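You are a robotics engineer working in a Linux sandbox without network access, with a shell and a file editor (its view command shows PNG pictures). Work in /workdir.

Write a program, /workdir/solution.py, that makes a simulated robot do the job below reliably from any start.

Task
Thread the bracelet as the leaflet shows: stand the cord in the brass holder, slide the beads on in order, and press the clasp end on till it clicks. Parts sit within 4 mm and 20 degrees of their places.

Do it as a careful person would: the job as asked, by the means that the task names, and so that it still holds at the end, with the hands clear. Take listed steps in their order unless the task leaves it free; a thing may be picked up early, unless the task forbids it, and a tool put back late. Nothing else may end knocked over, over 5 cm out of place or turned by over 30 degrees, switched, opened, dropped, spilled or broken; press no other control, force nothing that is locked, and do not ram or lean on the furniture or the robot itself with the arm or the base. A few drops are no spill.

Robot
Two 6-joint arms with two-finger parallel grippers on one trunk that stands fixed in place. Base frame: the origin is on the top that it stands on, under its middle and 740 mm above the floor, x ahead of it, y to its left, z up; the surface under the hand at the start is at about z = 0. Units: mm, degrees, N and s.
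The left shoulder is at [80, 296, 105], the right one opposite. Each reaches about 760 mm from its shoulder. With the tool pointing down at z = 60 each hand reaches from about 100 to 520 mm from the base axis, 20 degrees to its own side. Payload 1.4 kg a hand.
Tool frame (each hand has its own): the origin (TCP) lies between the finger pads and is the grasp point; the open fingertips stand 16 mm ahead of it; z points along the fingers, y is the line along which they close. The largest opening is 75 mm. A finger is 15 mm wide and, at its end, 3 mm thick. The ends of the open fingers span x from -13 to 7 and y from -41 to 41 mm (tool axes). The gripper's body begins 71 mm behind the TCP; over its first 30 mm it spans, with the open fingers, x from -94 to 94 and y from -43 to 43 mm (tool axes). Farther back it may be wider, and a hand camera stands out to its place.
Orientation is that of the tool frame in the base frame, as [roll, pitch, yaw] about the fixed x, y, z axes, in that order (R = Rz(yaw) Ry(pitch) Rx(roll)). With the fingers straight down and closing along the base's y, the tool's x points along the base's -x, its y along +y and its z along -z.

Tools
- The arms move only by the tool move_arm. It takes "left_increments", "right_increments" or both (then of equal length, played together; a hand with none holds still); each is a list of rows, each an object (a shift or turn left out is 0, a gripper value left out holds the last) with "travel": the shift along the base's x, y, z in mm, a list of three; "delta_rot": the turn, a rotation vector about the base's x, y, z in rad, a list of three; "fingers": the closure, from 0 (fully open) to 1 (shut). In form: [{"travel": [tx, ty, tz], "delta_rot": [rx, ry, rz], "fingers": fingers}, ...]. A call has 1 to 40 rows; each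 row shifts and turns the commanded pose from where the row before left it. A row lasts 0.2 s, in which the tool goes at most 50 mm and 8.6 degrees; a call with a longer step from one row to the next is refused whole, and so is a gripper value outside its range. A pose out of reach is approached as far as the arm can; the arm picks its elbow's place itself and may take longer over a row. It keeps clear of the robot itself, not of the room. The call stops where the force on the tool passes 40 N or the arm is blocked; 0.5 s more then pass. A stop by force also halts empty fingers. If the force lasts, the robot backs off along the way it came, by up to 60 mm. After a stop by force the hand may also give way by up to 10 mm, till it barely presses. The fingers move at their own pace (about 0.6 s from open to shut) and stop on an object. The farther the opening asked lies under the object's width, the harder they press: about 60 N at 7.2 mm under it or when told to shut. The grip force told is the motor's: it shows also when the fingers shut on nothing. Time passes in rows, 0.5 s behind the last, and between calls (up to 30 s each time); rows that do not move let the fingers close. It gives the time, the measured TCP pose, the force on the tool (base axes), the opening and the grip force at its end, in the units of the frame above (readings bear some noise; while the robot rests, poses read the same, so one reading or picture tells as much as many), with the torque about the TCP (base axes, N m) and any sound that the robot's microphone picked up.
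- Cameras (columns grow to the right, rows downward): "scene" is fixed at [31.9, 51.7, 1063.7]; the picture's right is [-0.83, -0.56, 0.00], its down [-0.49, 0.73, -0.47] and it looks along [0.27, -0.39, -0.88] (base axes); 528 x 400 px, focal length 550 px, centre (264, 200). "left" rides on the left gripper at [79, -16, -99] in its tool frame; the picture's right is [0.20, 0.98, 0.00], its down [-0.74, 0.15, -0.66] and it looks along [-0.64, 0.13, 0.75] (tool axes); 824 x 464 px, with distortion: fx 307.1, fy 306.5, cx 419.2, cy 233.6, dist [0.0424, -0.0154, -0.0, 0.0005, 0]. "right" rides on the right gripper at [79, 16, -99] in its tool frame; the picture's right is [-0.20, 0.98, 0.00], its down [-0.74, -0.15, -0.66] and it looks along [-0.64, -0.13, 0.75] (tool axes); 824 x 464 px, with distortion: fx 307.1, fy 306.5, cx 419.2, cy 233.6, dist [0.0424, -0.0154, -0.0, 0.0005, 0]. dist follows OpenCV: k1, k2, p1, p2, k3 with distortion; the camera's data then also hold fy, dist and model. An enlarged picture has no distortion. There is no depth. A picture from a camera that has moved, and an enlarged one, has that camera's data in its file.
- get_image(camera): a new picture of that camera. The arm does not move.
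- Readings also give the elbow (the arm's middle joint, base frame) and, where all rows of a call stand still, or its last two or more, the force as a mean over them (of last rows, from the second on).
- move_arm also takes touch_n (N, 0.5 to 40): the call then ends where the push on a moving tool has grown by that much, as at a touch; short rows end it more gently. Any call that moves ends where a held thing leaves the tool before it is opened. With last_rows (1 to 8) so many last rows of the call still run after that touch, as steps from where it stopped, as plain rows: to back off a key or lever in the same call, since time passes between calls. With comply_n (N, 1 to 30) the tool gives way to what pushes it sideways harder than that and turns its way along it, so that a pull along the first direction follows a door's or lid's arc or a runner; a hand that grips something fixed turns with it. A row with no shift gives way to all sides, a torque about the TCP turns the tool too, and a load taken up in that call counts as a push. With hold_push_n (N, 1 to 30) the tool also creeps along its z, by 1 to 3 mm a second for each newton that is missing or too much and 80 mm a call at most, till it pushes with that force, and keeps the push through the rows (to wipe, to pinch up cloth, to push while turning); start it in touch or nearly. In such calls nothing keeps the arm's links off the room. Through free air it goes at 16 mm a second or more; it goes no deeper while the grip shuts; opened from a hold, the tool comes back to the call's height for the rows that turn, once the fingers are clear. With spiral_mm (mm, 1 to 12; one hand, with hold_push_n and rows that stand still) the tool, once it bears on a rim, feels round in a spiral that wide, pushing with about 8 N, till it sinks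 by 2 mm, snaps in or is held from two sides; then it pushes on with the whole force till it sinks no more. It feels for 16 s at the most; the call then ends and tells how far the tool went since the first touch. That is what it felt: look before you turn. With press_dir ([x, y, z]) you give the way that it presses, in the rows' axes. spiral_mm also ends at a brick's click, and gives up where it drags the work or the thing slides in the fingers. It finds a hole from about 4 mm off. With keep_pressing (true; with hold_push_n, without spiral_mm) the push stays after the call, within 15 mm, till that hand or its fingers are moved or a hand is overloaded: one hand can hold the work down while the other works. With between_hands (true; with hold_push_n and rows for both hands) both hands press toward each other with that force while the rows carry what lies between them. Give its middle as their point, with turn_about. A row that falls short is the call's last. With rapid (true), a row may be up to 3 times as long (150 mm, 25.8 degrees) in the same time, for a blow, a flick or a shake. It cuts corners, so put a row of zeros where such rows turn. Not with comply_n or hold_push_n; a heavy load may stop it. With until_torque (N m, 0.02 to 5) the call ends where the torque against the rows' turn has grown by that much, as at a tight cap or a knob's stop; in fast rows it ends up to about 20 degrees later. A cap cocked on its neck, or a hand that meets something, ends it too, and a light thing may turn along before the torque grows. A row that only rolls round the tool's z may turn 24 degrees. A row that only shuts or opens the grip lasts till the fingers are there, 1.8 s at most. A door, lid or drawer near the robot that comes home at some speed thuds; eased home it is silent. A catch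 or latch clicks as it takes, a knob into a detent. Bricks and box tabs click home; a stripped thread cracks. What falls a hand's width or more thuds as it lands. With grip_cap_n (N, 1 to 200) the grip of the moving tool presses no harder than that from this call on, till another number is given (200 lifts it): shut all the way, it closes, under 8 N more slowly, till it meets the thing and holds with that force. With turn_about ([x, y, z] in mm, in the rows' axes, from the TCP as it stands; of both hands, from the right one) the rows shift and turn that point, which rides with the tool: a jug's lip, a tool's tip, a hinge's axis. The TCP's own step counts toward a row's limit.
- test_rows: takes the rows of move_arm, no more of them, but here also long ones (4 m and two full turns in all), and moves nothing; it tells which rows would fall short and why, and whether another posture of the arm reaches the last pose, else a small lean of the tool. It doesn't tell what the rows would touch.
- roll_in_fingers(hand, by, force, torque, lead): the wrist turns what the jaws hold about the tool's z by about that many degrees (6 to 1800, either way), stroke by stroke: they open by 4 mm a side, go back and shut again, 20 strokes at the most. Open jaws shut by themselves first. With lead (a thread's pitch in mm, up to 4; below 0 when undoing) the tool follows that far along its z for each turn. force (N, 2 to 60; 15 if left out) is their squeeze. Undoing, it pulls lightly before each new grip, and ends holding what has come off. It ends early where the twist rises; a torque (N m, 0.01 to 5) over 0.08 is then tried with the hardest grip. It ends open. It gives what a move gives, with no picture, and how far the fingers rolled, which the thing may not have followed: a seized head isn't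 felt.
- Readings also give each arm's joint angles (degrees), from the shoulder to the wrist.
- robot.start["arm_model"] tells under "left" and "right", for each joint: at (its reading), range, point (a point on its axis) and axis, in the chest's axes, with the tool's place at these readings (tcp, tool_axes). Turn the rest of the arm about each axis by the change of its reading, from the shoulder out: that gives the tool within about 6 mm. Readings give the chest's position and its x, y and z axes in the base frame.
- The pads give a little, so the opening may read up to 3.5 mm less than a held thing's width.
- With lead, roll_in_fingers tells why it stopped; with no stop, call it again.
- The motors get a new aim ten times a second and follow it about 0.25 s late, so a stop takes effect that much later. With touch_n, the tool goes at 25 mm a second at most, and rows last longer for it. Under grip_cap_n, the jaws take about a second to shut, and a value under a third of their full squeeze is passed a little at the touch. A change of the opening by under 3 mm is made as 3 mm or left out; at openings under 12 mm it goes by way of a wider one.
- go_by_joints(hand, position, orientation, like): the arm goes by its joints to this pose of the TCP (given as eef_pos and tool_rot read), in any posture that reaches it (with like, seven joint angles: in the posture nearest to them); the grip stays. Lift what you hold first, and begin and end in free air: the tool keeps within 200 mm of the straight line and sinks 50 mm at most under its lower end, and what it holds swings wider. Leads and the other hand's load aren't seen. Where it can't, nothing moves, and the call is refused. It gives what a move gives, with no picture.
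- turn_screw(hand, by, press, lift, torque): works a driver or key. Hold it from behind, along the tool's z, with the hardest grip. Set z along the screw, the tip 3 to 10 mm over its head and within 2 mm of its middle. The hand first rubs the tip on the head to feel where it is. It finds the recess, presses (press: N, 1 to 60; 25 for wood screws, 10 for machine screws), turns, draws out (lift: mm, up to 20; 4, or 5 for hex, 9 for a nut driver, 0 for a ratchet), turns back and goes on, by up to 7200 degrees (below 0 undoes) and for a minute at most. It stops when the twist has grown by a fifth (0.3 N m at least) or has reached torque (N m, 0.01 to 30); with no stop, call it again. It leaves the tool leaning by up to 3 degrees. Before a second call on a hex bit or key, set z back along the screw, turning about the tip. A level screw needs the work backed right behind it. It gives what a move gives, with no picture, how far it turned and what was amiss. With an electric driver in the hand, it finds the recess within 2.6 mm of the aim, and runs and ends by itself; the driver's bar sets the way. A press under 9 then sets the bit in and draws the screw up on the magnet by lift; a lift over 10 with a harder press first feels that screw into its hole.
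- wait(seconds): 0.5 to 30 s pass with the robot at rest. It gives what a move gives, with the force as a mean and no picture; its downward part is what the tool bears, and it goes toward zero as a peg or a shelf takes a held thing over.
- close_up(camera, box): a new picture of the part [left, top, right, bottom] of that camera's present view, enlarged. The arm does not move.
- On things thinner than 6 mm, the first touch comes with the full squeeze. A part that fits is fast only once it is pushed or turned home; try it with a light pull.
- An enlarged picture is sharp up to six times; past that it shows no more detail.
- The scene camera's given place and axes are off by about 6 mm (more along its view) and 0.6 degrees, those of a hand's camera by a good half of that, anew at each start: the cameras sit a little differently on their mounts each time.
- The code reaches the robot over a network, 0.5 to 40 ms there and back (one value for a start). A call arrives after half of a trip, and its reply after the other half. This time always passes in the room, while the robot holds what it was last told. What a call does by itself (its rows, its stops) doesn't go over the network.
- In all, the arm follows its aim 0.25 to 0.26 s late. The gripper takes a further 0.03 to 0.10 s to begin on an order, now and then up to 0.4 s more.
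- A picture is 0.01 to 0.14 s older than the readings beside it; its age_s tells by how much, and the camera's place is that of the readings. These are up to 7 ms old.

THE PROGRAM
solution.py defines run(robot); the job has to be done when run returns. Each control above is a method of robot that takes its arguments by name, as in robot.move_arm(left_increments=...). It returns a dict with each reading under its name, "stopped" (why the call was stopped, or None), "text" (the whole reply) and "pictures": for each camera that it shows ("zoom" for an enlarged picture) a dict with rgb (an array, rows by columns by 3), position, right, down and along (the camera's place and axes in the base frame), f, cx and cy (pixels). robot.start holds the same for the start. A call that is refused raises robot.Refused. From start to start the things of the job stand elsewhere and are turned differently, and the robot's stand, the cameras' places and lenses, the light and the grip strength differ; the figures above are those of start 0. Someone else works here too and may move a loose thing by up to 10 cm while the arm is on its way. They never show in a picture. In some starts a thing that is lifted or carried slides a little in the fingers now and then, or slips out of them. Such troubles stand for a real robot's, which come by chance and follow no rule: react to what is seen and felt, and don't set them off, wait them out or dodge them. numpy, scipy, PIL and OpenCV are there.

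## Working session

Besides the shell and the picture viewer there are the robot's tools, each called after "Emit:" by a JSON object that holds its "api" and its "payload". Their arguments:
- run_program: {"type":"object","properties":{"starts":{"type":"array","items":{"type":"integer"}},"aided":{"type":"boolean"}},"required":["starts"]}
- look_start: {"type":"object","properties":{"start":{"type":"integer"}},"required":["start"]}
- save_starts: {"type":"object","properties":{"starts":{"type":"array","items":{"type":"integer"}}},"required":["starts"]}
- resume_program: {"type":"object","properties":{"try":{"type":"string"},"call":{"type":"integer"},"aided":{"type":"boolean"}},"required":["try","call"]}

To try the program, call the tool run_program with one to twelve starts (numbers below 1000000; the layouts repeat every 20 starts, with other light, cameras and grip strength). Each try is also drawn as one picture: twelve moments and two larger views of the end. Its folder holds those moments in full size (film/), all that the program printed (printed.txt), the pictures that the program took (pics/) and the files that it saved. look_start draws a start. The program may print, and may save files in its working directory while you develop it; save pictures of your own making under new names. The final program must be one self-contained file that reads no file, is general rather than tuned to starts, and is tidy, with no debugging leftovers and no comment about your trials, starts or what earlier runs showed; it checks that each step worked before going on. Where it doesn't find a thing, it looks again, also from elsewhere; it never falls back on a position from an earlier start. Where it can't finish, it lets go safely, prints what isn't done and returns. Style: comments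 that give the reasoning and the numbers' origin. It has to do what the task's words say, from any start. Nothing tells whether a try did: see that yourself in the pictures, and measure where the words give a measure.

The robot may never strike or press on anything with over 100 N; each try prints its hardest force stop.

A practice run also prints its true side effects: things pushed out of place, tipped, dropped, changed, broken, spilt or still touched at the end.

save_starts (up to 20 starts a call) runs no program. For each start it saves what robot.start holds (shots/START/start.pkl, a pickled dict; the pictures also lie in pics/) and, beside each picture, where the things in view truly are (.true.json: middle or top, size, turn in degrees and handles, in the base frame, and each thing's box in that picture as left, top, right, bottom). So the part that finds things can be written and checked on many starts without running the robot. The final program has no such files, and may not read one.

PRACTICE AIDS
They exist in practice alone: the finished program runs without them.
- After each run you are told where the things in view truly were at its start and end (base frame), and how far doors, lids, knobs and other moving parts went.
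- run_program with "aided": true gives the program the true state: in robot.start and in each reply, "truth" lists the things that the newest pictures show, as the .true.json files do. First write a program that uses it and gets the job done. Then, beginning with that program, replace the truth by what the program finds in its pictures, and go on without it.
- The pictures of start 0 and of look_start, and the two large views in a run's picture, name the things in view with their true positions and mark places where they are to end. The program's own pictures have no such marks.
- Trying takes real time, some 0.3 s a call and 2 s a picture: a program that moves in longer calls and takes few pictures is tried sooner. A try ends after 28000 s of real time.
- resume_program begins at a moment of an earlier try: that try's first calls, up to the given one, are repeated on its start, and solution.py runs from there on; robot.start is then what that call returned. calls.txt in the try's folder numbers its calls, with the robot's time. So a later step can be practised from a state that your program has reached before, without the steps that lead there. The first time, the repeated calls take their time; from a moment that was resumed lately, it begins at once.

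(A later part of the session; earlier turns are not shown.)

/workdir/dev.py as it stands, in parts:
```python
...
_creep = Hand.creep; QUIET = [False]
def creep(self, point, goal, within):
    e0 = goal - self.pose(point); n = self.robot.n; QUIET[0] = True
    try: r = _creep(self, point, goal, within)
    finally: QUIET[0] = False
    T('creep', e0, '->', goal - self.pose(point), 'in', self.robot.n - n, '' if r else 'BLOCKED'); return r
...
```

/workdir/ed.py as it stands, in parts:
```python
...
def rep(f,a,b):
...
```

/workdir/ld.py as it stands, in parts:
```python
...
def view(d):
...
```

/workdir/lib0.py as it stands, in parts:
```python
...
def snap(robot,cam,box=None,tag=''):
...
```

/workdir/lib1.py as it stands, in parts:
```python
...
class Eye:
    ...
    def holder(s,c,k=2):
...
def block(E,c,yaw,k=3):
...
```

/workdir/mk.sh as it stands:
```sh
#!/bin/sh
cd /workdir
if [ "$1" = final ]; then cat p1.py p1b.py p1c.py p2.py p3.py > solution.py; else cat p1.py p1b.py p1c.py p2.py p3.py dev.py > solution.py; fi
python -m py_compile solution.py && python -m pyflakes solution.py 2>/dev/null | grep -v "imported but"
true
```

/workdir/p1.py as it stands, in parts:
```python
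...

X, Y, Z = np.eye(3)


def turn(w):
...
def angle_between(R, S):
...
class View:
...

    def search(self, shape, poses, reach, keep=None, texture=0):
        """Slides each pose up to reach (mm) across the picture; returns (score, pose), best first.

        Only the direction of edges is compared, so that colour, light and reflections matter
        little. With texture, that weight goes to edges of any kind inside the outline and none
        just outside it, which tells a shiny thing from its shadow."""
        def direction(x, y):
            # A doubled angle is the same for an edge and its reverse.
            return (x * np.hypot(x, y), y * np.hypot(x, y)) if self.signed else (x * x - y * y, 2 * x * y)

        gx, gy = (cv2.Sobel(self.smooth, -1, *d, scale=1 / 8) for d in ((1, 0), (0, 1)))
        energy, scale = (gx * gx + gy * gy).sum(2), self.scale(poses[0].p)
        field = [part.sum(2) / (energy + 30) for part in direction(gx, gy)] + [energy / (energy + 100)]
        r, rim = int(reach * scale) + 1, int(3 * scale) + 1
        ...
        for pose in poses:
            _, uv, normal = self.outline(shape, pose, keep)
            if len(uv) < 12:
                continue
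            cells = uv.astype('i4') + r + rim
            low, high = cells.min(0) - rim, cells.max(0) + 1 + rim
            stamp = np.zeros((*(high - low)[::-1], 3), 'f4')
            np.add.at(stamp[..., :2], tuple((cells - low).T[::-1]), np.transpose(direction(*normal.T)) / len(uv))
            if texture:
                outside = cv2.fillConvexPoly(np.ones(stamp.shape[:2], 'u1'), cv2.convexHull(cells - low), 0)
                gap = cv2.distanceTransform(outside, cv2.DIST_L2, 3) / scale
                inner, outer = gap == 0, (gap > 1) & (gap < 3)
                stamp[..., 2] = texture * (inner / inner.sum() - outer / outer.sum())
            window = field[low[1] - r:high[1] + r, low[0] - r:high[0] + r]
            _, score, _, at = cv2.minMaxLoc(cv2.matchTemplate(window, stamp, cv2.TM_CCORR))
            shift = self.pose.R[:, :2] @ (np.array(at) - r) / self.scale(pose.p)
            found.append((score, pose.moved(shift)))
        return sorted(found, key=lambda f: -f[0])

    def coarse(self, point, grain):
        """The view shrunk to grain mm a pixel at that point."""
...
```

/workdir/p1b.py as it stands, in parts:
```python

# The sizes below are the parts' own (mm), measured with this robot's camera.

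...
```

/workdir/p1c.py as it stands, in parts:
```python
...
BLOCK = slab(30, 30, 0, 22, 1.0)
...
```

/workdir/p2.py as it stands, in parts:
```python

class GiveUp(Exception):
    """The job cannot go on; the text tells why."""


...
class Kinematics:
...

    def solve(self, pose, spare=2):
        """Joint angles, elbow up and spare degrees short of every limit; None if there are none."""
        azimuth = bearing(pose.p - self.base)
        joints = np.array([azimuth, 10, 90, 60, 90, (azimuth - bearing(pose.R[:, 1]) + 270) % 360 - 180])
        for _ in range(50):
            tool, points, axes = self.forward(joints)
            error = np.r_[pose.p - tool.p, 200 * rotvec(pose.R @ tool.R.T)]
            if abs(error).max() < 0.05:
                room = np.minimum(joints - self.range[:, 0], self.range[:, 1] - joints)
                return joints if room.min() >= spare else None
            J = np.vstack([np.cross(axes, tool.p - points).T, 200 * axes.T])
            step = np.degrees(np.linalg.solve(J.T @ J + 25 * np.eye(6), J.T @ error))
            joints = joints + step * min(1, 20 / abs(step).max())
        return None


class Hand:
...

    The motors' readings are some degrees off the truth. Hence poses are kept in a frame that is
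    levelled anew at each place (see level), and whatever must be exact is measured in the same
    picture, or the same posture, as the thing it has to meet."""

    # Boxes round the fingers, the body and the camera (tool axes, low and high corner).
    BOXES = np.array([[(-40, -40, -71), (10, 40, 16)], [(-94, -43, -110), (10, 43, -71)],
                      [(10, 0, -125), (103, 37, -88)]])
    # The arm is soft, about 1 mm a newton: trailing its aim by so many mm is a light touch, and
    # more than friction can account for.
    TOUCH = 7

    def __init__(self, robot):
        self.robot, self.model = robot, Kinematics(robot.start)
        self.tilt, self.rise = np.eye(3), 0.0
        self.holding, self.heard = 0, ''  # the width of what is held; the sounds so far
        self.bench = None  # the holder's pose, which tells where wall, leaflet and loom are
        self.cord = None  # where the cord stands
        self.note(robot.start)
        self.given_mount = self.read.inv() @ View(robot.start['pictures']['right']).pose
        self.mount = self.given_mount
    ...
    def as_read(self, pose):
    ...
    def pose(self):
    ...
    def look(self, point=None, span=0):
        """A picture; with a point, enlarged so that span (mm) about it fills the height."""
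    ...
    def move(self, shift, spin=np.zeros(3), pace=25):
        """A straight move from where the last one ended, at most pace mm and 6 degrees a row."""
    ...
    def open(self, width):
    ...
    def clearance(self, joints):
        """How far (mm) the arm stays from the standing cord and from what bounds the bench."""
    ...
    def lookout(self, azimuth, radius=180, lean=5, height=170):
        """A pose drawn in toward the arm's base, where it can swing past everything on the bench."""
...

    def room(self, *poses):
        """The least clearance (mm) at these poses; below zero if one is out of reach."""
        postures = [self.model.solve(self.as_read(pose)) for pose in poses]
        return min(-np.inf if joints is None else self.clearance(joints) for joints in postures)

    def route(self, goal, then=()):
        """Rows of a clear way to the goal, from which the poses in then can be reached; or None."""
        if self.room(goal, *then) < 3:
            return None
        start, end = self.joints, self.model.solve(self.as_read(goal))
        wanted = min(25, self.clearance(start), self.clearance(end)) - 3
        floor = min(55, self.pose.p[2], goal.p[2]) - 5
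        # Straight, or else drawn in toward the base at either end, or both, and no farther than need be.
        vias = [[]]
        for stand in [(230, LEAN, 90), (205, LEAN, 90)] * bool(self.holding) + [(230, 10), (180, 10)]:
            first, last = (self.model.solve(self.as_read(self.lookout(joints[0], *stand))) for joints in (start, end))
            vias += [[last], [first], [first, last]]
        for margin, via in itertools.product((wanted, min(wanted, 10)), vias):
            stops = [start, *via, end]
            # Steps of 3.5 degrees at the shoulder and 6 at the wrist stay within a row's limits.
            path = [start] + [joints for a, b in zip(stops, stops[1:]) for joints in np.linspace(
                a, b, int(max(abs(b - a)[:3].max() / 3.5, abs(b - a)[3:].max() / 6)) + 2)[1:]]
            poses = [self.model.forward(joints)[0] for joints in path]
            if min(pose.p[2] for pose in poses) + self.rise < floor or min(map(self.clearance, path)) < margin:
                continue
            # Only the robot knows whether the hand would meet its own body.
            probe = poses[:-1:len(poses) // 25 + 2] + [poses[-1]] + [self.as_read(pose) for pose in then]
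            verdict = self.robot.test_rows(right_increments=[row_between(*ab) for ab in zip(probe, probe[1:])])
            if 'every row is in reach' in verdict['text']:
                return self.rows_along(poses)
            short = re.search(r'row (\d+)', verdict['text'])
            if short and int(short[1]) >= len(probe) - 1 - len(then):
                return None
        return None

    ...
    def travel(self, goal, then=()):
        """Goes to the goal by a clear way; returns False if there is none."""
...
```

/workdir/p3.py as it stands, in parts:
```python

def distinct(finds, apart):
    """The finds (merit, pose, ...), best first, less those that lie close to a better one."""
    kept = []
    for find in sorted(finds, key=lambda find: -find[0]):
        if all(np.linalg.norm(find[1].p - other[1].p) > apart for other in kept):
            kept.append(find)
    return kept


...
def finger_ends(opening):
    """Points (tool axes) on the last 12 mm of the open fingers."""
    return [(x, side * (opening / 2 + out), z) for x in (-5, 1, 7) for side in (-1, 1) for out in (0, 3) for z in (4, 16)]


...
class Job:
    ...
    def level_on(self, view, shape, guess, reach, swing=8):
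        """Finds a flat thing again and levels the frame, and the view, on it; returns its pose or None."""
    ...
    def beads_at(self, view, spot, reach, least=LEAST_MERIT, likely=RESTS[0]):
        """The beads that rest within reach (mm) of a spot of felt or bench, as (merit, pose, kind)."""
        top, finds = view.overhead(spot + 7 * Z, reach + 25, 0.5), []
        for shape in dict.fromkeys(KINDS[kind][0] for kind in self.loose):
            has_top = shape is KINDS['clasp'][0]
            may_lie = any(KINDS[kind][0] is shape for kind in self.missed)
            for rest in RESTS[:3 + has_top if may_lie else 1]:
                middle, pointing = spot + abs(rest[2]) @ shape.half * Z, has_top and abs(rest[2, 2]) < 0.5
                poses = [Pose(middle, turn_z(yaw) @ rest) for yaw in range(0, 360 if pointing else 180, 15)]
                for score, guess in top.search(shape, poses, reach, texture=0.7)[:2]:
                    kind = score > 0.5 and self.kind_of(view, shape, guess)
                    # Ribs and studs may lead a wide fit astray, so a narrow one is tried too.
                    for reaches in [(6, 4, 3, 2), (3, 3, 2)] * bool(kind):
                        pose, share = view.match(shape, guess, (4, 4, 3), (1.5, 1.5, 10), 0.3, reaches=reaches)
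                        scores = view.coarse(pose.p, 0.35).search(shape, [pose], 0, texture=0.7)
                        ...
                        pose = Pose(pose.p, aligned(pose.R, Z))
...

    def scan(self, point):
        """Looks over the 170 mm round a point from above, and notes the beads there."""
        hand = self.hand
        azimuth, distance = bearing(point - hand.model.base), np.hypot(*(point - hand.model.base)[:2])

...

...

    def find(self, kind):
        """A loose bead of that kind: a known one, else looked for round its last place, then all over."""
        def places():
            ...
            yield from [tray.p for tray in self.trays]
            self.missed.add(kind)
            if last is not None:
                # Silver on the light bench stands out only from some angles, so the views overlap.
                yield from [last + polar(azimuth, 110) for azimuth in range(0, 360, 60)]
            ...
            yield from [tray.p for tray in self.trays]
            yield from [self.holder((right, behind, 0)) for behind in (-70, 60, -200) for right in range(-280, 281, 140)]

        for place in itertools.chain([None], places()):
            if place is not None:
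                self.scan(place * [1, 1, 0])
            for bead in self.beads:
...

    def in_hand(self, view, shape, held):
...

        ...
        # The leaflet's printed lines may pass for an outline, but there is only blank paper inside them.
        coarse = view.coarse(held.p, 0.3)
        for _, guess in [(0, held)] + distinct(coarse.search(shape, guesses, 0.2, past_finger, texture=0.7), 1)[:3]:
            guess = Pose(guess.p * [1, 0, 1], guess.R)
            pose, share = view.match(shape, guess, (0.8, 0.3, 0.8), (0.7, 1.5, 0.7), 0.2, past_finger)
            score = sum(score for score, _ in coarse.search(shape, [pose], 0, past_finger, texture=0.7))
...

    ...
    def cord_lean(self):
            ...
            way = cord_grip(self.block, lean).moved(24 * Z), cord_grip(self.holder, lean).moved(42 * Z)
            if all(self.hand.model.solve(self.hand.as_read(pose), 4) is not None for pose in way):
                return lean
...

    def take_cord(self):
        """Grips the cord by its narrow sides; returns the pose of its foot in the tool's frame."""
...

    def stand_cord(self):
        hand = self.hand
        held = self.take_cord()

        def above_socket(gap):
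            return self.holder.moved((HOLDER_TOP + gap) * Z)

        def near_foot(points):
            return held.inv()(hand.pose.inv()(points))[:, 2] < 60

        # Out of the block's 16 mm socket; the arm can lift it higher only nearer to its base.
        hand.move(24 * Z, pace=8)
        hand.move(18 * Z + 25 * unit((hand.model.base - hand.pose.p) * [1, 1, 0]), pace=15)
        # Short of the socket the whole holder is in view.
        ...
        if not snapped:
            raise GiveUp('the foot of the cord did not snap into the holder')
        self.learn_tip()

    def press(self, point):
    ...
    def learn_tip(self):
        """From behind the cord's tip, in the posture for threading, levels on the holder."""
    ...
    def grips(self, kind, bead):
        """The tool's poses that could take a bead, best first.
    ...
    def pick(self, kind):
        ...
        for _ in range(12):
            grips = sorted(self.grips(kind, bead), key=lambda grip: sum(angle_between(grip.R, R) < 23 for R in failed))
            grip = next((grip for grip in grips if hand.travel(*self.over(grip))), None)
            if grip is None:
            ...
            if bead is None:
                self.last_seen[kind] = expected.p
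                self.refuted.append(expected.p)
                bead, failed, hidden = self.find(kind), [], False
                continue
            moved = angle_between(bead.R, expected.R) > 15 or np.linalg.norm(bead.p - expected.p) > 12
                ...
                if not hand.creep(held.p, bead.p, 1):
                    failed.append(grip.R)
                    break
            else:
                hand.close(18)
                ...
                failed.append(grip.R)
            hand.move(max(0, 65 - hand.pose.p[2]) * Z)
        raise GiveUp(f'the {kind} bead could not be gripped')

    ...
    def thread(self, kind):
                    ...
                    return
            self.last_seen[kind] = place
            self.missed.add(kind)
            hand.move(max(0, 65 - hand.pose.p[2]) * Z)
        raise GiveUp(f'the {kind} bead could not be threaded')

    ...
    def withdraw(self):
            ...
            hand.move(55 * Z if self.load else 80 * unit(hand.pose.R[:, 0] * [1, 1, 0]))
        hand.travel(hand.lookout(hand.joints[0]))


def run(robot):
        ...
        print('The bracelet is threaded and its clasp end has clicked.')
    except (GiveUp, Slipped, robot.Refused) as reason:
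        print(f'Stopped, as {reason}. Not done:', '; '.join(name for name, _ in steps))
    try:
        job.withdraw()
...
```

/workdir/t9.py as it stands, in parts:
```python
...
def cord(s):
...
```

```bash
cd /workdir && python - <<'E'
from ed import *
# header
s=open('p1.py').read()
open('p1.py','w').write('''"""Threads the slider bracelet with the right arm.

It surveys the bench, stands the cord in the brass holder and presses its foot home, slides the nine
beads on in the leaflet's order, puts the clasp end on the tip and presses it till it clicks.

The arm's readings are some millimetres and degrees off, while a bead has about a millimetre of play
on the cord. So each part is found by fitting its outline to the hand camera's picture, and a bead is
steered onto the cord while both show in the same picture. Each step is checked: a grip by the
fingers' width, a bead by how far the cord is still bare, a press by the sound of its snap.

Units are mm, degrees and N, in the base frame unless another is named.
"""
'''+s)
rep('p1.py','''X, Y, Z = np.eye(3)

''','''# Geometry and pictures

X, Y, Z = np.eye(3)

''')
rep('p1.py',"def search(self, shape, poses, reach, keep=None, texture=0):","def search(self, shape, poses, reach, keep=None, textured=False):")
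rep('p1.py','''little. With texture, that weight goes to edges of any kind inside the outline and none
        just outside it, which tells a shiny thing from its shadow."""''','''little. For a textured thing it also counts that there are edges of any kind inside the
        outline and none just outside it, which tells a shiny bead from its shadow."""''')
rep('p1.py',"            if texture:\n","            if textured:\n")
rep('p1.py',"stamp[..., 2] = texture * (","stamp[..., 2] = 0.7 * (")
s=open('p3.py').read().replace('texture=0.7','textured=True'); open('p3.py','w').write(s)
rep('p1b.py',"# The sizes below are the parts' own (mm), measured with this robot's camera.","# The parts. All sizes are their own (mm), as measured with this robot's camera.")
rep('p2.py','''

class GiveUp(Exception):''','''

# The arm

class GiveUp(Exception):''')
rep('p2.py','''            first, last = (self.model.solve(self.as_read(self.lookout(joints[0], *stand))) for joints in (start, end))
''','''            first, last = (self.posture(self.lookout(joints[0], *stand)) for joints in (start, end))
''')
rep('p2.py','''    def room(self, *poses):
        """The least clearance (mm) at these poses; below zero if one is out of reach."""
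        postures = [self.model.solve(self.as_read(pose)) for pose in poses]
        return min(-np.inf if joints is None else self.clearance(joints) for joints in postures)
''','''    def posture(self, pose, spare=2):
        return self.model.solve(self.as_read(pose), spare)

    def room(self, *poses):
        """The least clearance (mm) at these poses; below zero if one is out of reach."""
        return min(-np.inf if joints is None else self.clearance(joints) for joints in map(self.posture, poses))
''')
rep('p2.py',"def solve(self, pose, spare=2):","def solve(self, pose, spare):")
rep('p2.py',"start, end = self.joints, self.model.solve(self.as_read(goal))","start, end = self.joints, self.posture(goal)")
rep('p2.py','''    def creep(self, point, goal, within):''','''    def lift_clear(self):
        """Straight up, if need be, till the fingers are well over the tallest bead (24 mm, in its tray)."""
        self.move(max(0, 65 - self.pose.p[2]) * Z)

    def creep(self, point, goal, within):''')
rep('p3.py',"if all(self.hand.model.solve(self.hand.as_read(pose), 4) is not None for pose in way):","if all(self.hand.posture(pose, spare=4) is not None for pose in way):")
s=open('p3.py').read()
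s=s.replace('''

def distinct(finds, apart):''','''

# The job

def distinct(finds, apart):''',1)
open('p3.py','w').write(s)
rep('p3.py','''    return [(x, side * (opening / 2 + out), z) for x in (-5, 1, 7) for side in (-1, 1) for out in (0, 3) for z in (4, 16)]
''','''    sideways = [side * (opening / 2 + thickness) for side in (-1, 1) for thickness in (0, 3)]
    return list(itertools.product((-5, 1, 7), sideways, (4, 16)))
''')
rep('p3.py','''        """Looks over the 170 mm round a point from above, and notes the beads there."""
        hand = self.hand
''','''        """Looks over the 170 mm of bench round a point from above, and notes the beads there."""
        hand, point = self.hand, point * [1, 1, 0]
''')
rep('p3.py',"self.scan(place * [1, 1, 0])","self.scan(place)")
rep('p3.py','''    def find(self, kind):''','''    def look_round(self, kind, place):
        """A bead has gone missing at that place; wherever it is now, the fingers have to know."""
        self.last_seen[kind] = place
        self.hand.lift_clear()
        self.scan(place)

    def find(self, kind):''')
rep('p3.py','''                self.last_seen[kind] = expected.p
                self.refuted.append(expected.p)
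''','''                self.refuted.append(expected.p)
                self.look_round(kind, expected.p)
''')
rep('p3.py','''                failed.append(grip.R)
            hand.move(max(0, 65 - hand.pose.p[2]) * Z)
''','''                failed.append(grip.R)
            hand.lift_clear()
''')
rep('p3.py','''            self.last_seen[kind] = place
            self.missed.add(kind)
            hand.move(max(0, 65 - hand.pose.p[2]) * Z)
''','''            self.missed.add(kind)
            self.look_round(kind, place)
''')
rep('p3.py','''            yield from [self.holder((right, behind, 0)) for behind in (-70, 60, -200) for right in range(-280, 281, 140)]
''','''            for behind, right in itertools.product((-70, 60, -200), range(-280, 281, 140)):
                yield self.holder((right, behind, 0))
''')
rep('p3.py','''    def stand_cord(self):
        hand = self.hand
        held = self.take_cord()

''','''    def stand_cord(self):
        for _ in range(3):
            # A cord that slips as it is drawn out drops back into its block.
            with contextlib.suppress(Slipped):
                self.seat_cord(self.take_cord())
                return self.learn_tip()
        raise GiveUp('the cord keeps slipping from the fingers')

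    def seat_cord(self, held):
        """Carries the gripped cord to the holder, steers its foot into the socket and presses it home."""
        hand = self.hand

''')
rep('p3.py','''            raise GiveUp('the foot of the cord did not snap into the holder')
        self.learn_tip()
''','''            raise GiveUp('the foot of the cord did not snap into the holder')
''')
rep('p3.py','''        hand.travel(hand.lookout(hand.joints[0]))
''','''        hand.lift_clear()
        hand.travel(hand.lookout(hand.joints[0]))
''')
rep('p3.py','''    except (GiveUp, Slipped, robot.Refused) as reason:
        print(f'Stopped, as {reason}. Not done:', '; '.join(name for name, _ in steps))
''','''    except Exception as reason:  # whatever it was, the hand must still let go and draw back
        print(f'Stopped: {reason}. Not done:', '; '.join(name for name, _ in steps))
''')
rep('p3.py','''    except (GiveUp, Slipped, robot.Refused) as reason:
        print(f'The hand is not drawn back, as {reason}.')''','''    except Exception as reason:
        print(f'The hand is not drawn back: {reason}.')''')
rep('dev.py',"hand.move(max(0, 65 - hand.pose.p[2]) * Z)","self.look_round(kind, hand.pose.p)")
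E
./mk.sh final; awk 'length>118 {print FILENAME": "FNR}' solution.py; grep -n "model.solve\|texture" p*.py | grep -v "^pa" | cut -c1-140; sed -n '/def take_cord/,/def press/p' p3.py | head -50
```

```text
solution.py: 1079
solution.py: 1244
p1.py:245:    def search(self, shape, poses, reach, keep=None, textured=False):
p1.py:249:        little. For a textured thing it also counts that there are edges of any kind inside the
p1.py:269:            if textured:
p2.py:257:        return self.model.solve(self.as_read(pose), spare)
p3.py:286:                for score, guess in top.search(shape, poses, reach, textured=True)[:2]:
p3.py:291:                        scores = view.coarse(pose.p, 0.35).search(shape, [pose], 0, textured=True)
p3.py:369:        for _, guess in [(0, held)] + distinct(coarse.search(shape, guesses, 0.2, past_finger, textured=True), 1)[:3]:
p3.py:372:            score = sum(score for score, _ in coarse.search(shape, [pose], 0, past_finger, textured=True))
    def take_cord(self):
        """Grips the cord by its narrow sides; returns the pose of its foot in the tool's frame."""
        hand = self.hand
        for _ in range(5):
            hand.open(45)
            if not hand.travel(cord_grip(self.block, self.cord_lean()).moved(10 * Z - 80 * self.block.R[:, 1])):
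                raise GiveUp('there is no clear way to the cord')
            for back, reach, swing in ((40, 60, 16), (0, 20, 16), (0, 10, 0)):
                block = self.level_on(hand.look(self.block.p + 15 * Z, 70 + 2 * reach), BLOCK, self.block, reach, swing)
                if block is None:
                    break
                self.block, hand.cord = block, block.p
                if swing:
                    lean = self.cord_lean()
                    hand.go(cord_grip(block, lean).moved(5 * Z - back * block.R[:, 1]))
            else:
                hand.creep(CORD_GRIP, cord_grip(block, lean)(CORD_GRIP), 1)
                hand.close(30)
                block = self.level_on(hand.look(block.p + 15 * Z, 80), BLOCK, block, 6, 0) or block
                if 8 < hand.width < 11:
                    hand.holding, hand.cord = hand.width, None
                    return hanging(hand.pose.inv()(block.p + BLOCK_FLOOR * Z))
                hand.open(45)
            hand.move(-60 * self.block.R[:, 1])
            self.survey()
        raise GiveUp('the cord could not be gripped')

    def stand_cord(self):
        for _ in range(3):
            # A cord that slips as it is drawn out drops back into its block.
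            with contextlib.suppress(Slipped):
                self.seat_cord(self.take_cord())
                return self.learn_tip()
        raise GiveUp('the cord keeps slipping from the fingers')

    def seat_cord(self, held):
        """Carries the gripped cord to the holder, steers its foot into the socket and presses it home."""
        hand = self.hand

        def above_socket(gap):
            return self.holder.moved((HOLDER_TOP + gap) * Z)

        def near_foot(points):
            return held.inv()(hand.pose.inv()(points))[:, 2] < 60

        # Out of the block's 16 mm socket; the arm can lift it higher only nearer to its base.
        hand.move(24 * Z, pace=8)
        hand.move(18 * Z + 25 * unit((hand.model.base - hand.pose.p) * [1, 1, 0]), pace=15)
        # Short of the socket the whole holder is in view.
        for back in (25 + upright_lean(held), 40 + upright_lean(held)):
```

```bash
cd /workdir && python - <<'E'
from ed import *
rep('p3.py','''        coarse = view.coarse(held.p, 0.3)
        for _, guess in [(0, held)] + distinct(coarse.search(shape, guesses, 0.2, past_finger, textured=True), 1)[:3]:
''','''        coarse = view.coarse(held.p, 0.3)
        ranked = coarse.search(shape, guesses, 0.2, past_finger, textured=True)
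        for _, guess in [(0, held)] + distinct(ranked, 1)[:3]:
''')
rep('p3.py','''                block = self.level_on(hand.look(self.block.p + 15 * Z, 70 + 2 * reach), BLOCK, self.block, reach, swing)
''','''                view = hand.look(self.block.p + 15 * Z, 70 + 2 * reach)
                block = self.level_on(view, BLOCK, self.block, reach, swing)
''')
rep('p3.py','''            grips = sorted(self.grips(kind, bead), key=lambda grip: sum(angle_between(grip.R, R) < 23 for R in failed))
''','''            grips = self.grips(kind, bead)
            grips.sort(key=lambda grip: sum(angle_between(grip.R, R) < 23 for R in failed))
''')
E
./mk.sh; awk 'length>118 {print FILENAME": "FNR}' p1.py p1b.py p1c.py p2.py p3.py
```

```text
(no output)
```

Emit:
{"api": "run_program", "payload": {"starts": [64,66,69,70,71,73,74,76,78,79]}}

```text
start 64: the program ran to its end; ended at 650 s after 638 calls; force stops 0; side effects: none; picture: runs/033_start64/film.png
truly, at the start (base frame, mm): silver ribbed spacer middle [340.0, 104.0, 9.0], turned -89.0 degrees; teal ceramic bead middle [196.0, -262.0, 11.0], turned -132.0 degrees; gold barrel bead middle [295.0, 111.0, 10.0], turned -118.0 degrees; red ceramic bead middle [235.0, -285.0, 11.0], turned -103.0 degrees; crystal barrel middle [282.0, 24.0, 14.0], turned -85.0 degrees; red ceramic bead middle [241.0, -186.0, 11.0], turned -124.0 degrees; gold barrel bead middle [328.0, 17.0, 10.0], turned -97.0 degrees; teal ceramic bead middle [258.0, -247.0, 11.0], turned -140.0 degrees; silver ribbed spacer middle [289.0, 67.0, 9.0], turned -81.0 degrees; brown bracelet cord middle [462.0, 2.0, 104.0], turned -100.0 degrees; silver clasp end middle [281.0, -210.0, 12.0], turned -121.0 degrees; oak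 spacer tube middle [425.0, 275.0, 60.0], turned -90.0 degrees; spring comb middle [367.0, 275.0, 60.0], turned -90.0 degrees; warp roller middle [309.0, 275.0, 72.0], turned -90.0 degrees; oak parts rack middle [367.0, 275.0, 18.0], turned -90.0 degrees; red roller knob middle [367.0, 202.0, 10.0], turned -90.0 degrees
truly, at the end (base frame, mm): silver ribbed spacer middle [377.0, -101.0, 38.0], turned -94.0 degrees; teal ceramic bead middle [377.0, -100.0, 129.0], turned -81.0 degrees; gold barrel bead middle [377.0, -99.0, 117.0], turned -68.0 degrees; red ceramic bead middle [376.0, -100.0, 72.0], turned -97.0 degrees; crystal barrel middle [377.0, -101.0, 89.0], turned -89.0 degrees; red ceramic bead middle [377.0, -100.0, 105.0], turned -88.0 degrees; gold barrel bead middle [378.0, -100.0, 60.0], turned -93.0 degrees; teal ceramic bead middle [376.0, -100.0, 48.0], turned -94.0 degrees; silver ribbed spacer middle [376.0, -100.0, 140.0], turned -93.0 degrees; brown bracelet cord middle [377.0, -100.0, 112.0], turned -90.0 degrees; silver clasp end middle [377.0, -100.0, 207.0], turned -90.0 degrees; oak spacer tube middle [425.0, 275.0, 60.0], turned -90.0 degrees; spring comb middle [367.0, 275.0, 60.0], turned -90.0 degrees; warp roller middle [309.0, 275.0, 72.0], turned -90.0 degrees; oak parts rack middle [367.0, 275.0, 18.0], turned -90.0 degrees; red roller knob middle [367.0, 202.0, 10.0], turned -90.0 degrees
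The bracelet is threaded and its clasp end has clicked.
calls 638 pics 89 t 650 cpu 55 tries ++++++++++ []

start 66: the program ran to its end; ended at 754 s after 741 calls; force stops 0; side effects: none; picture: runs/033_start66/film.png
truly, at the start (base frame, mm): silver ribbed spacer middle [157.0, 38.0, 9.0], turned -68.0 degrees; teal ceramic bead middle [260.0, -295.0, 11.0], turned -107.0 degrees; gold barrel bead middle [112.0, 28.0, 10.0], turned -97.0 degrees; red ceramic bead middle [306.0, -299.0, 11.0], turned -78.0 degrees; crystal barrel middle [132.0, -58.0, 14.0], turned -64.0 degrees; red ceramic bead middle [269.0, -207.0, 11.0], turned -99.0 degrees; gold barrel bead middle [176.0, -48.0, 10.0], turned -76.0 degrees; teal ceramic bead middle [310.0, -256.0, 11.0], turned -115.0 degrees; silver ribbed spacer middle [122.0, -15.0, 9.0], turned -60.0 degrees; brown bracelet cord middle [301.0, 87.0, 104.0], turned -80.0 degrees; silver clasp end middle [315.0, -212.0, 12.0], turned -96.0 degrees; oak spacer tube middle [325.0, 275.0, 60.0], turned -90.0 degrees; spring comb middle [267.0, 275.0, 60.0], turned -90.0 degrees; ceramic bead tray middle [288.0, -253.0, 7.0], turned -96.0 degrees; oak parts rack middle [267.0, 275.0, 18.0], turned -90.0 degrees; blue ceramic bead middle [265.0, -251.0, 11.0], turned -103.0 degrees
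truly, at the end (base frame, mm): silver ribbed spacer middle [276.0, -100.0, 38.0], turned 91.0 degrees; teal ceramic bead middle [278.0, -99.0, 48.0], turned -87.0 degrees; gold barrel bead middle [276.0, -100.0, 60.0], turned -93.0 degrees; red ceramic bead middle [276.0, -99.0, 72.0], turned -89.0 degrees; crystal barrel middle [277.0, -99.0, 89.0], turned -87.0 degrees; red ceramic bead middle [277.0, -101.0, 105.0], turned -88.0 degrees; gold barrel bead middle [276.0, -100.0, 117.0], turned -88.0 degrees; teal ceramic bead middle [277.0, -100.0, 129.0], turned -91.0 degrees; silver ribbed spacer middle [278.0, -100.0, 140.0], turned -88.0 degrees; brown bracelet cord middle [277.0, -100.0, 112.0], turned -90.0 degrees; silver clasp end middle [277.0, -100.0, 207.0], turned -90.0 degrees; oak spacer tube middle [325.0, 275.0, 60.0], turned -90.0 degrees; spring comb middle [267.0, 275.0, 60.0], turned -90.0 degrees; black ratchet disc middle [332.0, 202.0, 5.0], turned -90.0 degrees; oak parts rack middle [267.0, 275.0, 18.0], turned -90.0 degrees; warp roller middle [209.0, 275.0, 72.0], turned -90.0 degrees
The bracelet is threaded and its clasp end has clicked.
calls 741 pics 104 t 754 cpu 62 tries -++++-++++++ []

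start 69: the program ran to its end; ended at 740 s after 710 calls; force stops 0; side effects: none; picture: runs/033_start69/film.png
truly, at the start (base frame, mm): silver ribbed spacer middle [217.0, 91.0, 9.0], turned -74.0 degrees; teal ceramic bead middle [192.0, -325.0, 11.0], turned -128.0 degrees; gold barrel bead middle [172.0, 85.0, 10.0], turned -103.0 degrees; crystal barrel middle [183.0, -2.0, 14.0], turned -70.0 degrees; red ceramic bead middle [233.0, -247.0, 11.0], turned -120.0 degrees; gold barrel bead middle [228.0, 4.0, 10.0], turned -82.0 degrees; teal ceramic bead middle [253.0, -307.0, 11.0], turned -136.0 degrees; silver ribbed spacer middle [177.0, 42.0, 9.0], turned -66.0 degrees; brown bracelet cord middle [375.0, -128.0, 104.0], turned -66.0 degrees; silver clasp end middle [274.0, -268.0, 12.0], turned -117.0 degrees; oak spacer tube middle [325.0, 275.0, 60.0], turned -90.0 degrees; spring comb middle [267.0, 275.0, 60.0], turned -90.0 degrees; black ratchet disc middle [332.0, 202.0, 5.0], turned -90.0 degrees; oak parts rack middle [267.0, 275.0, 18.0], turned -90.0 degrees; red roller knob middle [267.0, 202.0, 10.0], turned -90.0 degrees; warp roller middle [209.0, 275.0, 72.0], turned -90.0 degrees
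truly, at the end (base frame, mm): silver ribbed spacer middle [276.0, -100.0, 140.0], turned -90.0 degrees; teal ceramic bead middle [277.0, -100.0, 48.0], turned -91.0 degrees; gold barrel bead middle [276.0, -100.0, 117.0], turned -94.0 degrees; red ceramic bead middle [277.0, -100.0, 72.0], turned -88.0 degrees; crystal barrel middle [277.0, -100.0, 89.0], turned -88.0 degrees; red ceramic bead middle [278.0, -100.0, 105.0], turned -93.0 degrees; gold barrel bead middle [277.0, -100.0, 60.0], turned -88.0 degrees; teal ceramic bead middle [277.0, -101.0, 129.0], turned -92.0 degrees; silver ribbed spacer middle [277.0, -99.0, 38.0], turned -93.0 degrees; brown bracelet cord middle [277.0, -100.0, 112.0], turned -90.0 degrees; silver clasp end middle [277.0, -100.0, 207.0], turned -90.0 degrees; oak spacer tube middle [325.0, 275.0, 60.0], turned -90.0 degrees; spring comb middle [267.0, 275.0, 60.0], turned -90.0 degrees; black ratchet disc middle [332.0, 202.0, 5.0], turned -90.0 degrees; oak parts rack middle [267.0, 275.0, 18.0], turned -90.0 degrees; red roller knob middle [267.0, 202.0, 10.0], turned -90.0 degrees
The bracelet is threaded and its clasp end has clicked.
calls 710 pics 96 t 740 cpu 57 tries ++++++++-++ []

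start 70: the program ran to its end; ended at 814 s after 874 calls; force stops 0; side effects: none; picture: runs/033_start70/film.png
truly, at the start (base frame, mm): red ceramic bead middle [307.0, -449.0, 11.0], turned -80.0 degrees; crystal barrel middle [219.0, -213.0, 14.0], turned -46.0 degrees; teal ceramic bead middle [313.0, -406.0, 11.0], turned -117.0 degrees; brown bracelet cord middle [450.0, -113.0, 104.0], turned -72.0 degrees; silver clasp end middle [319.0, -362.0, 12.0], turned -98.0 degrees; oak spacer tube middle [425.0, 175.0, 60.0], turned -90.0 degrees; spring comb middle [367.0, 175.0, 60.0], turned -90.0 degrees; plain loom side middle [432.0, 380.0, 6.0], turned -90.0 degrees; bolted loom side middle [317.0, 380.0, 61.0], turned -90.0 degrees; warp roller middle [309.0, 175.0, 72.0], turned -90.0 degrees; oak parts rack middle [367.0, 175.0, 18.0], turned -90.0 degrees; ceramic bead tray middle [290.0, -402.0, 7.0], turned -98.0 degrees; beech cord block middle [450.0, -113.0, 11.0], turned -72.0 degrees; red roller knob middle [367.0, 102.0, 10.0], turned -90.0 degrees; black ratchet disc middle [432.0, 102.0, 5.0], turned -90.0 degrees; loom leaflet middle [626.0, 380.0, 133.0], turned -90.0 degrees
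truly, at the end (base frame, mm): silver ribbed spacer middle [377.0, -200.0, 140.0], turned -92.0 degrees; teal ceramic bead middle [376.0, -201.0, 129.0], turned -88.0 degrees; gold barrel bead middle [377.0, -200.0, 60.0], turned -103.0 degrees; red ceramic bead middle [377.0, -200.0, 72.0], turned -81.0 degrees; crystal barrel middle [377.0, -201.0, 89.0], turned -86.0 degrees; red ceramic bead middle [376.0, -199.0, 105.0], turned -84.0 degrees; gold barrel bead middle [376.0, -200.0, 117.0], turned -88.0 degrees; teal ceramic bead middle [376.0, -200.0, 48.0], turned -87.0 degrees; silver ribbed spacer middle [377.0, -200.0, 38.0], turned -111.0 degrees; brown bracelet cord middle [377.0, -200.0, 112.0], turned -89.0 degrees; silver clasp end middle [377.0, -200.0, 207.0], turned -91.0 degrees; oak spacer tube middle [425.0, 175.0, 60.0], turned -90.0 degrees; spring comb middle [367.0, 175.0, 60.0], turned -90.0 degrees; plain loom side middle [432.0, 380.0, 6.0], turned -90.0 degrees; bolted loom side middle [317.0, 380.0, 61.0], turned -90.0 degrees; warp roller middle [309.0, 175.0, 72.0], turned -90.0 degrees
The bracelet is threaded and its clasp end has clicked.
calls 874 pics 108 t 814 cpu 61 tries --++++++++++ []

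start 71: the program ran to its end; ended at 666 s after 749 calls; force stops 0; side effects: none; picture: runs/033_start71/film.png
truly, at the start (base frame, mm): silver ribbed spacer middle [282.0, -18.0, 9.0], turned -66.0 degrees; teal ceramic bead middle [218.0, -314.0, 11.0], turned -102.0 degrees; gold barrel bead middle [237.0, -31.0, 10.0], turned -95.0 degrees; red ceramic bead middle [264.0, -314.0, 11.0], turned -73.0 degrees; crystal barrel middle [261.0, -116.0, 14.0], turned -62.0 degrees; red ceramic bead middle [219.0, -226.0, 11.0], turned -94.0 degrees; gold barrel bead middle [305.0, -103.0, 10.0], turned -74.0 degrees; teal ceramic bead middle [265.0, -270.0, 11.0], turned -110.0 degrees; silver ribbed spacer middle [249.0, -73.0, 9.0], turned -58.0 degrees; brown bracelet cord middle [415.0, -100.0, 104.0], turned -113.0 degrees; silver clasp end middle [265.0, -226.0, 12.0], turned -91.0 degrees; spring comb middle [367.0, 175.0, 60.0], turned -90.0 degrees; oak spacer tube middle [425.0, 175.0, 60.0], turned -90.0 degrees; plain loom side middle [432.0, 380.0, 6.0], turned -90.0 degrees; bolted loom side middle [317.0, 380.0, 61.0], turned -90.0 degrees; warp roller middle [309.0, 175.0, 72.0], turned -90.0 degrees
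truly, at the end (base frame, mm): silver ribbed spacer middle [376.0, -199.0, 140.0], turned -81.0 degrees; teal ceramic bead middle [377.0, -200.0, 129.0], turned -96.0 degrees; gold barrel bead middle [378.0, -199.0, 60.0], turned -87.0 degrees; red ceramic bead middle [377.0, -199.0, 72.0], turned -103.0 degrees; crystal barrel middle [377.0, -201.0, 89.0], turned -87.0 degrees; red ceramic bead middle [378.0, -200.0, 105.0], turned -93.0 degrees; gold barrel bead middle [377.0, -200.0, 117.0], turned -98.0 degrees; teal ceramic bead middle [377.0, -199.0, 48.0], turned -88.0 degrees; silver ribbed spacer middle [377.0, -199.0, 38.0], turned -91.0 degrees; brown bracelet cord middle [377.0, -200.0, 112.0], turned -90.0 degrees; silver clasp end middle [377.0, -200.0, 207.0], turned -90.0 degrees; spring comb middle [367.0, 175.0, 60.0], turned -90.0 degrees; oak spacer tube middle [425.0, 175.0, 60.0], turned -90.0 degrees; plain loom side middle [432.0, 380.0, 6.0], turned -90.0 degrees; bolted loom side middle [317.0, 380.0, 61.0], turned -90.0 degrees; warp roller middle [309.0, 175.0, 72.0], turned -90.0 degrees
The bracelet is threaded and its clasp end has clicked.
calls 749 pics 98 t 666 cpu 59 tries ++++++++++ []

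start 73: the program ran to its end; ended at 738 s after 802 calls; force stops 0; side effects: none; picture: runs/033_start73/film.png
truly, at the start (base frame, mm): silver ribbed spacer middle [278.0, 16.0, 9.0], turned -85.0 degrees; teal ceramic bead middle [209.0, -412.0, 11.0], turned -103.0 degrees; gold barrel bead middle [232.0, 19.0, 10.0], turned -114.0 degrees; red ceramic bead middle [255.0, -414.0, 11.0], turned -74.0 degrees; crystal barrel middle [226.0, -69.0, 14.0], turned -81.0 degrees; gold barrel bead middle [272.0, -72.0, 10.0], turned -93.0 degrees; teal ceramic bead middle [257.0, -370.0, 11.0], turned -111.0 degrees; silver ribbed spacer middle [229.0, -25.0, 9.0], turned -77.0 degrees; brown bracelet cord middle [433.0, -96.0, 104.0], turned -90.0 degrees; oak spacer tube middle [425.0, 175.0, 60.0], turned -90.0 degrees; spring comb middle [367.0, 175.0, 60.0], turned -90.0 degrees; plain loom side middle [432.0, 380.0, 6.0], turned -90.0 degrees; bolted loom side middle [317.0, 380.0, 61.0], turned -90.0 degrees; warp roller middle [309.0, 175.0, 72.0], turned -90.0 degrees; oak parts rack middle [367.0, 175.0, 18.0], turned -90.0 degrees; ceramic bead tray middle [234.0, -369.0, 7.0], turned -92.0 degrees
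truly, at the end (base frame, mm): silver ribbed spacer middle [377.0, -200.0, 140.0], turned -87.0 degrees; teal ceramic bead middle [376.0, -201.0, 48.0], turned -108.0 degrees; gold barrel bead middle [377.0, -200.0, 117.0], turned 89.0 degrees; red ceramic bead middle [377.0, -200.0, 72.0], turned -90.0 degrees; crystal barrel middle [377.0, -200.0, 89.0], turned -90.0 degrees; red ceramic bead middle [378.0, -200.0, 105.0], turned -90.0 degrees; gold barrel bead middle [377.0, -200.0, 60.0], turned -89.0 degrees; teal ceramic bead middle [378.0, -200.0, 129.0], turned -83.0 degrees; silver ribbed spacer middle [377.0, -201.0, 38.0], turned -82.0 degrees; brown bracelet cord middle [377.0, -200.0, 112.0], turned -89.0 degrees; silver clasp end middle [377.0, -200.0, 207.0], turned -77.0 degrees; oak spacer tube middle [425.0, 175.0, 60.0], turned -90.0 degrees; spring comb middle [367.0, 175.0, 60.0], turned -90.0 degrees; plain loom side middle [432.0, 380.0, 6.0], turned -90.0 degrees; bolted loom side middle [317.0, 380.0, 61.0], turned -90.0 degrees; warp roller middle [309.0, 175.0, 72.0], turned -90.0 degrees
The bracelet is threaded and its clasp end has clicked.
calls 802 pics 94 t 738 cpu 56 tries ++++++++++ []

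start 74: the program ran to its end; ended at 823 s after 796 calls; force stops 0; side effects: none; picture: runs/033_start74/film.png
truly, at the start (base frame, mm): teal ceramic bead middle [323.0, -455.0, 11.0], turned -62.0 degrees; gold barrel bead middle [189.0, -31.0, 10.0], turned -87.0 degrees; red ceramic bead middle [359.0, -426.0, 11.0], turned -33.0 degrees; crystal barrel middle [223.0, -112.0, 14.0], turned -54.0 degrees; red ceramic bead middle [268.0, -387.0, 11.0], turned -54.0 degrees; teal ceramic bead middle [331.0, -392.0, 11.0], turned -70.0 degrees; brown bracelet cord middle [394.0, -19.0, 104.0], turned -108.0 degrees; spring comb middle [367.0, 175.0, 60.0], turned -90.0 degrees; oak spacer tube middle [425.0, 175.0, 60.0], turned -90.0 degrees; plain loom side middle [432.0, 380.0, 6.0], turned -90.0 degrees; bolted loom side middle [317.0, 380.0, 61.0], turned -90.0 degrees; warp roller middle [309.0, 175.0, 72.0], turned -90.0 degrees; oak parts rack middle [367.0, 175.0, 18.0], turned -90.0 degrees; ceramic bead tray middle [314.0, -406.0, 7.0], turned -51.0 degrees; blue ceramic bead middle [296.0, -421.0, 11.0], turned -58.0 degrees; red roller knob middle [367.0, 102.0, 10.0], turned -90.0 degrees
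truly, at the end (base frame, mm): silver ribbed spacer middle [376.0, -200.0, 140.0], turned -89.0 degrees; teal ceramic bead middle [377.0, -199.0, 48.0], turned -81.0 degrees; gold barrel bead middle [377.0, -200.0, 60.0], turned -99.0 degrees; red ceramic bead middle [378.0, -200.0, 105.0], turned 87.0 degrees; crystal barrel middle [376.0, -199.0, 89.0], turned -85.0 degrees; red ceramic bead middle [378.0, -200.0, 72.0], turned -90.0 degrees; gold barrel bead middle [378.0, -199.0, 117.0], turned -90.0 degrees; teal ceramic bead middle [377.0, -200.0, 129.0], turned -89.0 degrees; silver ribbed spacer middle [377.0, -200.0, 38.0], turned -87.0 degrees; brown bracelet cord middle [377.0, -200.0, 112.0], turned -90.0 degrees; silver clasp end middle [377.0, -200.0, 207.0], turned -88.0 degrees; spring comb middle [367.0, 175.0, 60.0], turned -90.0 degrees; oak spacer tube middle [425.0, 175.0, 60.0], turned -90.0 degrees; plain loom side middle [432.0, 380.0, 6.0], turned -90.0 degrees; bolted loom side middle [317.0, 380.0, 61.0], turned -90.0 degrees; warp roller middle [309.0, 175.0, 72.0], turned -90.0 degrees
The bracelet is threaded and its clasp end has clicked.
calls 796 pics 103 t 822 cpu 59 tries -++++++++++ []

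start 76: the program ran to its end; ended at 779 s after 712 calls; force stops 0; side effects: none; picture: runs/033_start76/film.png
truly, at the start (base frame, mm): silver ribbed spacer middle [230.0, 124.0, 9.0], turned -64.0 degrees; teal ceramic bead middle [323.0, -344.0, 11.0], turned -87.0 degrees; gold barrel bead middle [186.0, 111.0, 10.0], turned -93.0 degrees; red ceramic bead middle [367.0, -333.0, 11.0], turned -58.0 degrees; crystal barrel middle [212.0, 26.0, 14.0], turned -60.0 degrees; red ceramic bead middle [301.0, -259.0, 11.0], turned -79.0 degrees; gold barrel bead middle [256.0, 40.0, 10.0], turned -72.0 degrees; teal ceramic bead middle [356.0, -290.0, 11.0], turned -95.0 degrees; silver ribbed spacer middle [199.0, 69.0, 9.0], turned -56.0 degrees; brown bracelet cord middle [356.0, 22.0, 104.0], turned -75.0 degrees; silver clasp end middle [346.0, -248.0, 12.0], turned -76.0 degrees; oak spacer tube middle [325.0, 275.0, 60.0], turned -90.0 degrees; ceramic bead tray middle [334.0, -296.0, 7.0], turned -76.0 degrees; blue ceramic bead middle [312.0, -301.0, 11.0], turned -83.0 degrees; black ratchet disc middle [332.0, 202.0, 5.0], turned -90.0 degrees; oak parts rack middle [267.0, 275.0, 18.0], turned -90.0 degrees
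truly, at the end (base frame, mm): silver ribbed spacer middle [277.0, -101.0, 140.0], turned -88.0 degrees; teal ceramic bead middle [278.0, -99.0, 48.0], turned -89.0 degrees; gold barrel bead middle [277.0, -99.0, 60.0], turned -90.0 degrees; red ceramic bead middle [276.0, -100.0, 105.0], turned -91.0 degrees; crystal barrel middle [277.0, -101.0, 89.0], turned -95.0 degrees; red ceramic bead middle [277.0, -101.0, 72.0], turned -95.0 degrees; gold barrel bead middle [278.0, -100.0, 117.0], turned -85.0 degrees; teal ceramic bead middle [278.0, -100.0, 129.0], turned -88.0 degrees; silver ribbed spacer middle [277.0, -100.0, 38.0], turned -107.0 degrees; brown bracelet cord middle [277.0, -100.0, 112.0], turned -90.0 degrees; silver clasp end middle [277.0, -100.0, 207.0], turned -91.0 degrees; oak spacer tube middle [325.0, 275.0, 60.0], turned -90.0 degrees; black ratchet disc middle [332.0, 202.0, 5.0], turned -90.0 degrees; oak parts rack middle [267.0, 275.0, 18.0], turned -90.0 degrees; red roller knob middle [267.0, 202.0, 10.0], turned -90.0 degrees; warp roller middle [209.0, 275.0, 72.0], turned -90.0 degrees
The bracelet is threaded and its clasp end has clicked.
calls 712 pics 101 t 779 cpu 58 tries --++++++++++ []

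start 78: the program ran to its end; ended at 265 s after 199 calls; force stops 0; side effects: none; picture: runs/033_start78/film.png
truly, at the start (base frame, mm): gold barrel bead middle [211.0, -39.0, 10.0], turned -103.0 degrees; crystal barrel middle [222.0, -126.0, 14.0], turned -70.0 degrees; red ceramic bead middle [219.0, -257.0, 11.0], turned -89.0 degrees; gold barrel bead middle [268.0, -120.0, 10.0], turned -82.0 degrees; brown bracelet cord middle [366.0, -81.0, 104.0], turned -91.0 degrees; silver clasp end middle [264.0, -254.0, 12.0], turned -86.0 degrees; oak spacer tube middle [425.0, 175.0, 60.0], turned -90.0 degrees; spring comb middle [367.0, 175.0, 60.0], turned -90.0 degrees; plain loom side middle [432.0, 380.0, 6.0], turned -90.0 degrees; warp roller middle [309.0, 175.0, 72.0], turned -90.0 degrees; bolted loom side middle [317.0, 380.0, 61.0], turned -90.0 degrees; oak parts rack middle [367.0, 175.0, 18.0], turned -90.0 degrees; ceramic bead tray middle [245.0, -299.0, 7.0], turned -86.0 degrees; red roller knob middle [367.0, 102.0, 10.0], turned -90.0 degrees; bracelet leaflet middle [624.0, -255.0, 133.0], turned -91.0 degrees; black ratchet disc middle [432.0, 102.0, 5.0], turned -90.0 degrees
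truly, at the end (base frame, mm): silver ribbed spacer middle [257.0, -33.0, 9.0], turned -74.0 degrees; teal ceramic bead middle [225.0, -345.0, 11.0], turned -97.0 degrees; gold barrel bead middle [211.0, -39.0, 10.0], turned -103.0 degrees; red ceramic bead middle [271.0, -342.0, 11.0], turned -68.0 degrees; crystal barrel middle [222.0, -126.0, 14.0], turned -70.0 degrees; red ceramic bead middle [219.0, -257.0, 11.0], turned -89.0 degrees; gold barrel bead middle [268.0, -120.0, 10.0], turned -82.0 degrees; teal ceramic bead middle [268.0, -298.0, 11.0], turned -105.0 degrees; silver ribbed spacer middle [216.0, -83.0, 9.0], turned -66.0 degrees; brown bracelet cord middle [354.0, -111.0, 104.0], turned -87.0 degrees; silver clasp end middle [264.0, -254.0, 12.0], turned -86.0 degrees; oak spacer tube middle [425.0, 175.0, 60.0], turned -90.0 degrees; spring comb middle [367.0, 175.0, 60.0], turned -90.0 degrees; plain loom side middle [432.0, 380.0, 6.0], turned -90.0 degrees; warp roller middle [309.0, 175.0, 72.0], turned -90.0 degrees; bolted loom side middle [317.0, 380.0, 61.0], turned -90.0 degrees
Stopped: the cord could not be gripped. Not done: stand the cord in the holder; put on the spacer; put on the teal; put on the gold; put on the red; put on the crystal; put on the red; put on the gold; put on the teal; put on the spacer; put on the clasp; press the clasp end home
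calls 199 pics 43 t 265 cpu 60 tries  []

start 79: the program ran to its end; ended at 718 s after 691 calls; force stops 0; side effects: none; picture: runs/033_start79/film.png
truly, at the start (base frame, mm): silver ribbed spacer middle [193.0, 32.0, 9.0], turned -67.0 degrees; teal ceramic bead middle [250.0, -408.0, 11.0], turned -66.0 degrees; gold barrel bead middle [148.0, 21.0, 10.0], turned -96.0 degrees; red ceramic bead middle [288.0, -382.0, 11.0], turned -37.0 degrees; crystal barrel middle [169.0, -64.0, 14.0], turned -63.0 degrees; red ceramic bead middle [199.0, -336.0, 11.0], turned -58.0 degrees; gold barrel bead middle [213.0, -53.0, 10.0], turned -75.0 degrees; teal ceramic bead middle [262.0, -346.0, 11.0], turned -74.0 degrees; silver ribbed spacer middle [158.0, -21.0, 9.0], turned -59.0 degrees; brown bracelet cord middle [351.0, -11.0, 104.0], turned -64.0 degrees; silver clasp end middle [237.0, -310.0, 12.0], turned -55.0 degrees; oak spacer tube middle [375.0, 225.0, 60.0], turned -90.0 degrees; spring comb middle [317.0, 225.0, 60.0], turned -90.0 degrees; oak parts rack middle [317.0, 225.0, 18.0], turned -90.0 degrees; warp roller middle [259.0, 225.0, 72.0], turned -90.0 degrees; plain loom side middle [382.0, 430.0, 6.0], turned -90.0 degrees
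truly, at the end (base frame, mm): silver ribbed spacer middle [326.0, -151.0, 38.0], turned -92.0 degrees; teal ceramic bead middle [326.0, -150.0, 48.0], turned -88.0 degrees; gold barrel bead middle [327.0, -149.0, 117.0], turned -92.0 degrees; red ceramic bead middle [327.0, -150.0, 72.0], turned -79.0 degrees; crystal barrel middle [328.0, -150.0, 89.0], turned -81.0 degrees; red ceramic bead middle [327.0, -149.0, 105.0], turned -70.0 degrees; gold barrel bead middle [326.0, -150.0, 60.0], turned -88.0 degrees; teal ceramic bead middle [326.0, -149.0, 129.0], turned -85.0 degrees; silver ribbed spacer middle [327.0, -150.0, 140.0], turned -91.0 degrees; brown bracelet cord middle [327.0, -150.0, 112.0], turned -87.0 degrees; silver clasp end middle [327.0, -150.0, 207.0], turned -90.0 degrees; oak spacer tube middle [375.0, 225.0, 60.0], turned -90.0 degrees; spring comb middle [317.0, 225.0, 60.0], turned -90.0 degrees; oak parts rack middle [317.0, 225.0, 18.0], turned -90.0 degrees; warp roller middle [259.0, 225.0, 72.0], turned -90.0 degrees; plain loom side middle [382.0, 430.0, 6.0], turned -90.0 degrees
The bracelet is threaded and its clasp end has clicked.
calls 691 pics 96 t 718 cpu 56 tries -++++++++++ []
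```

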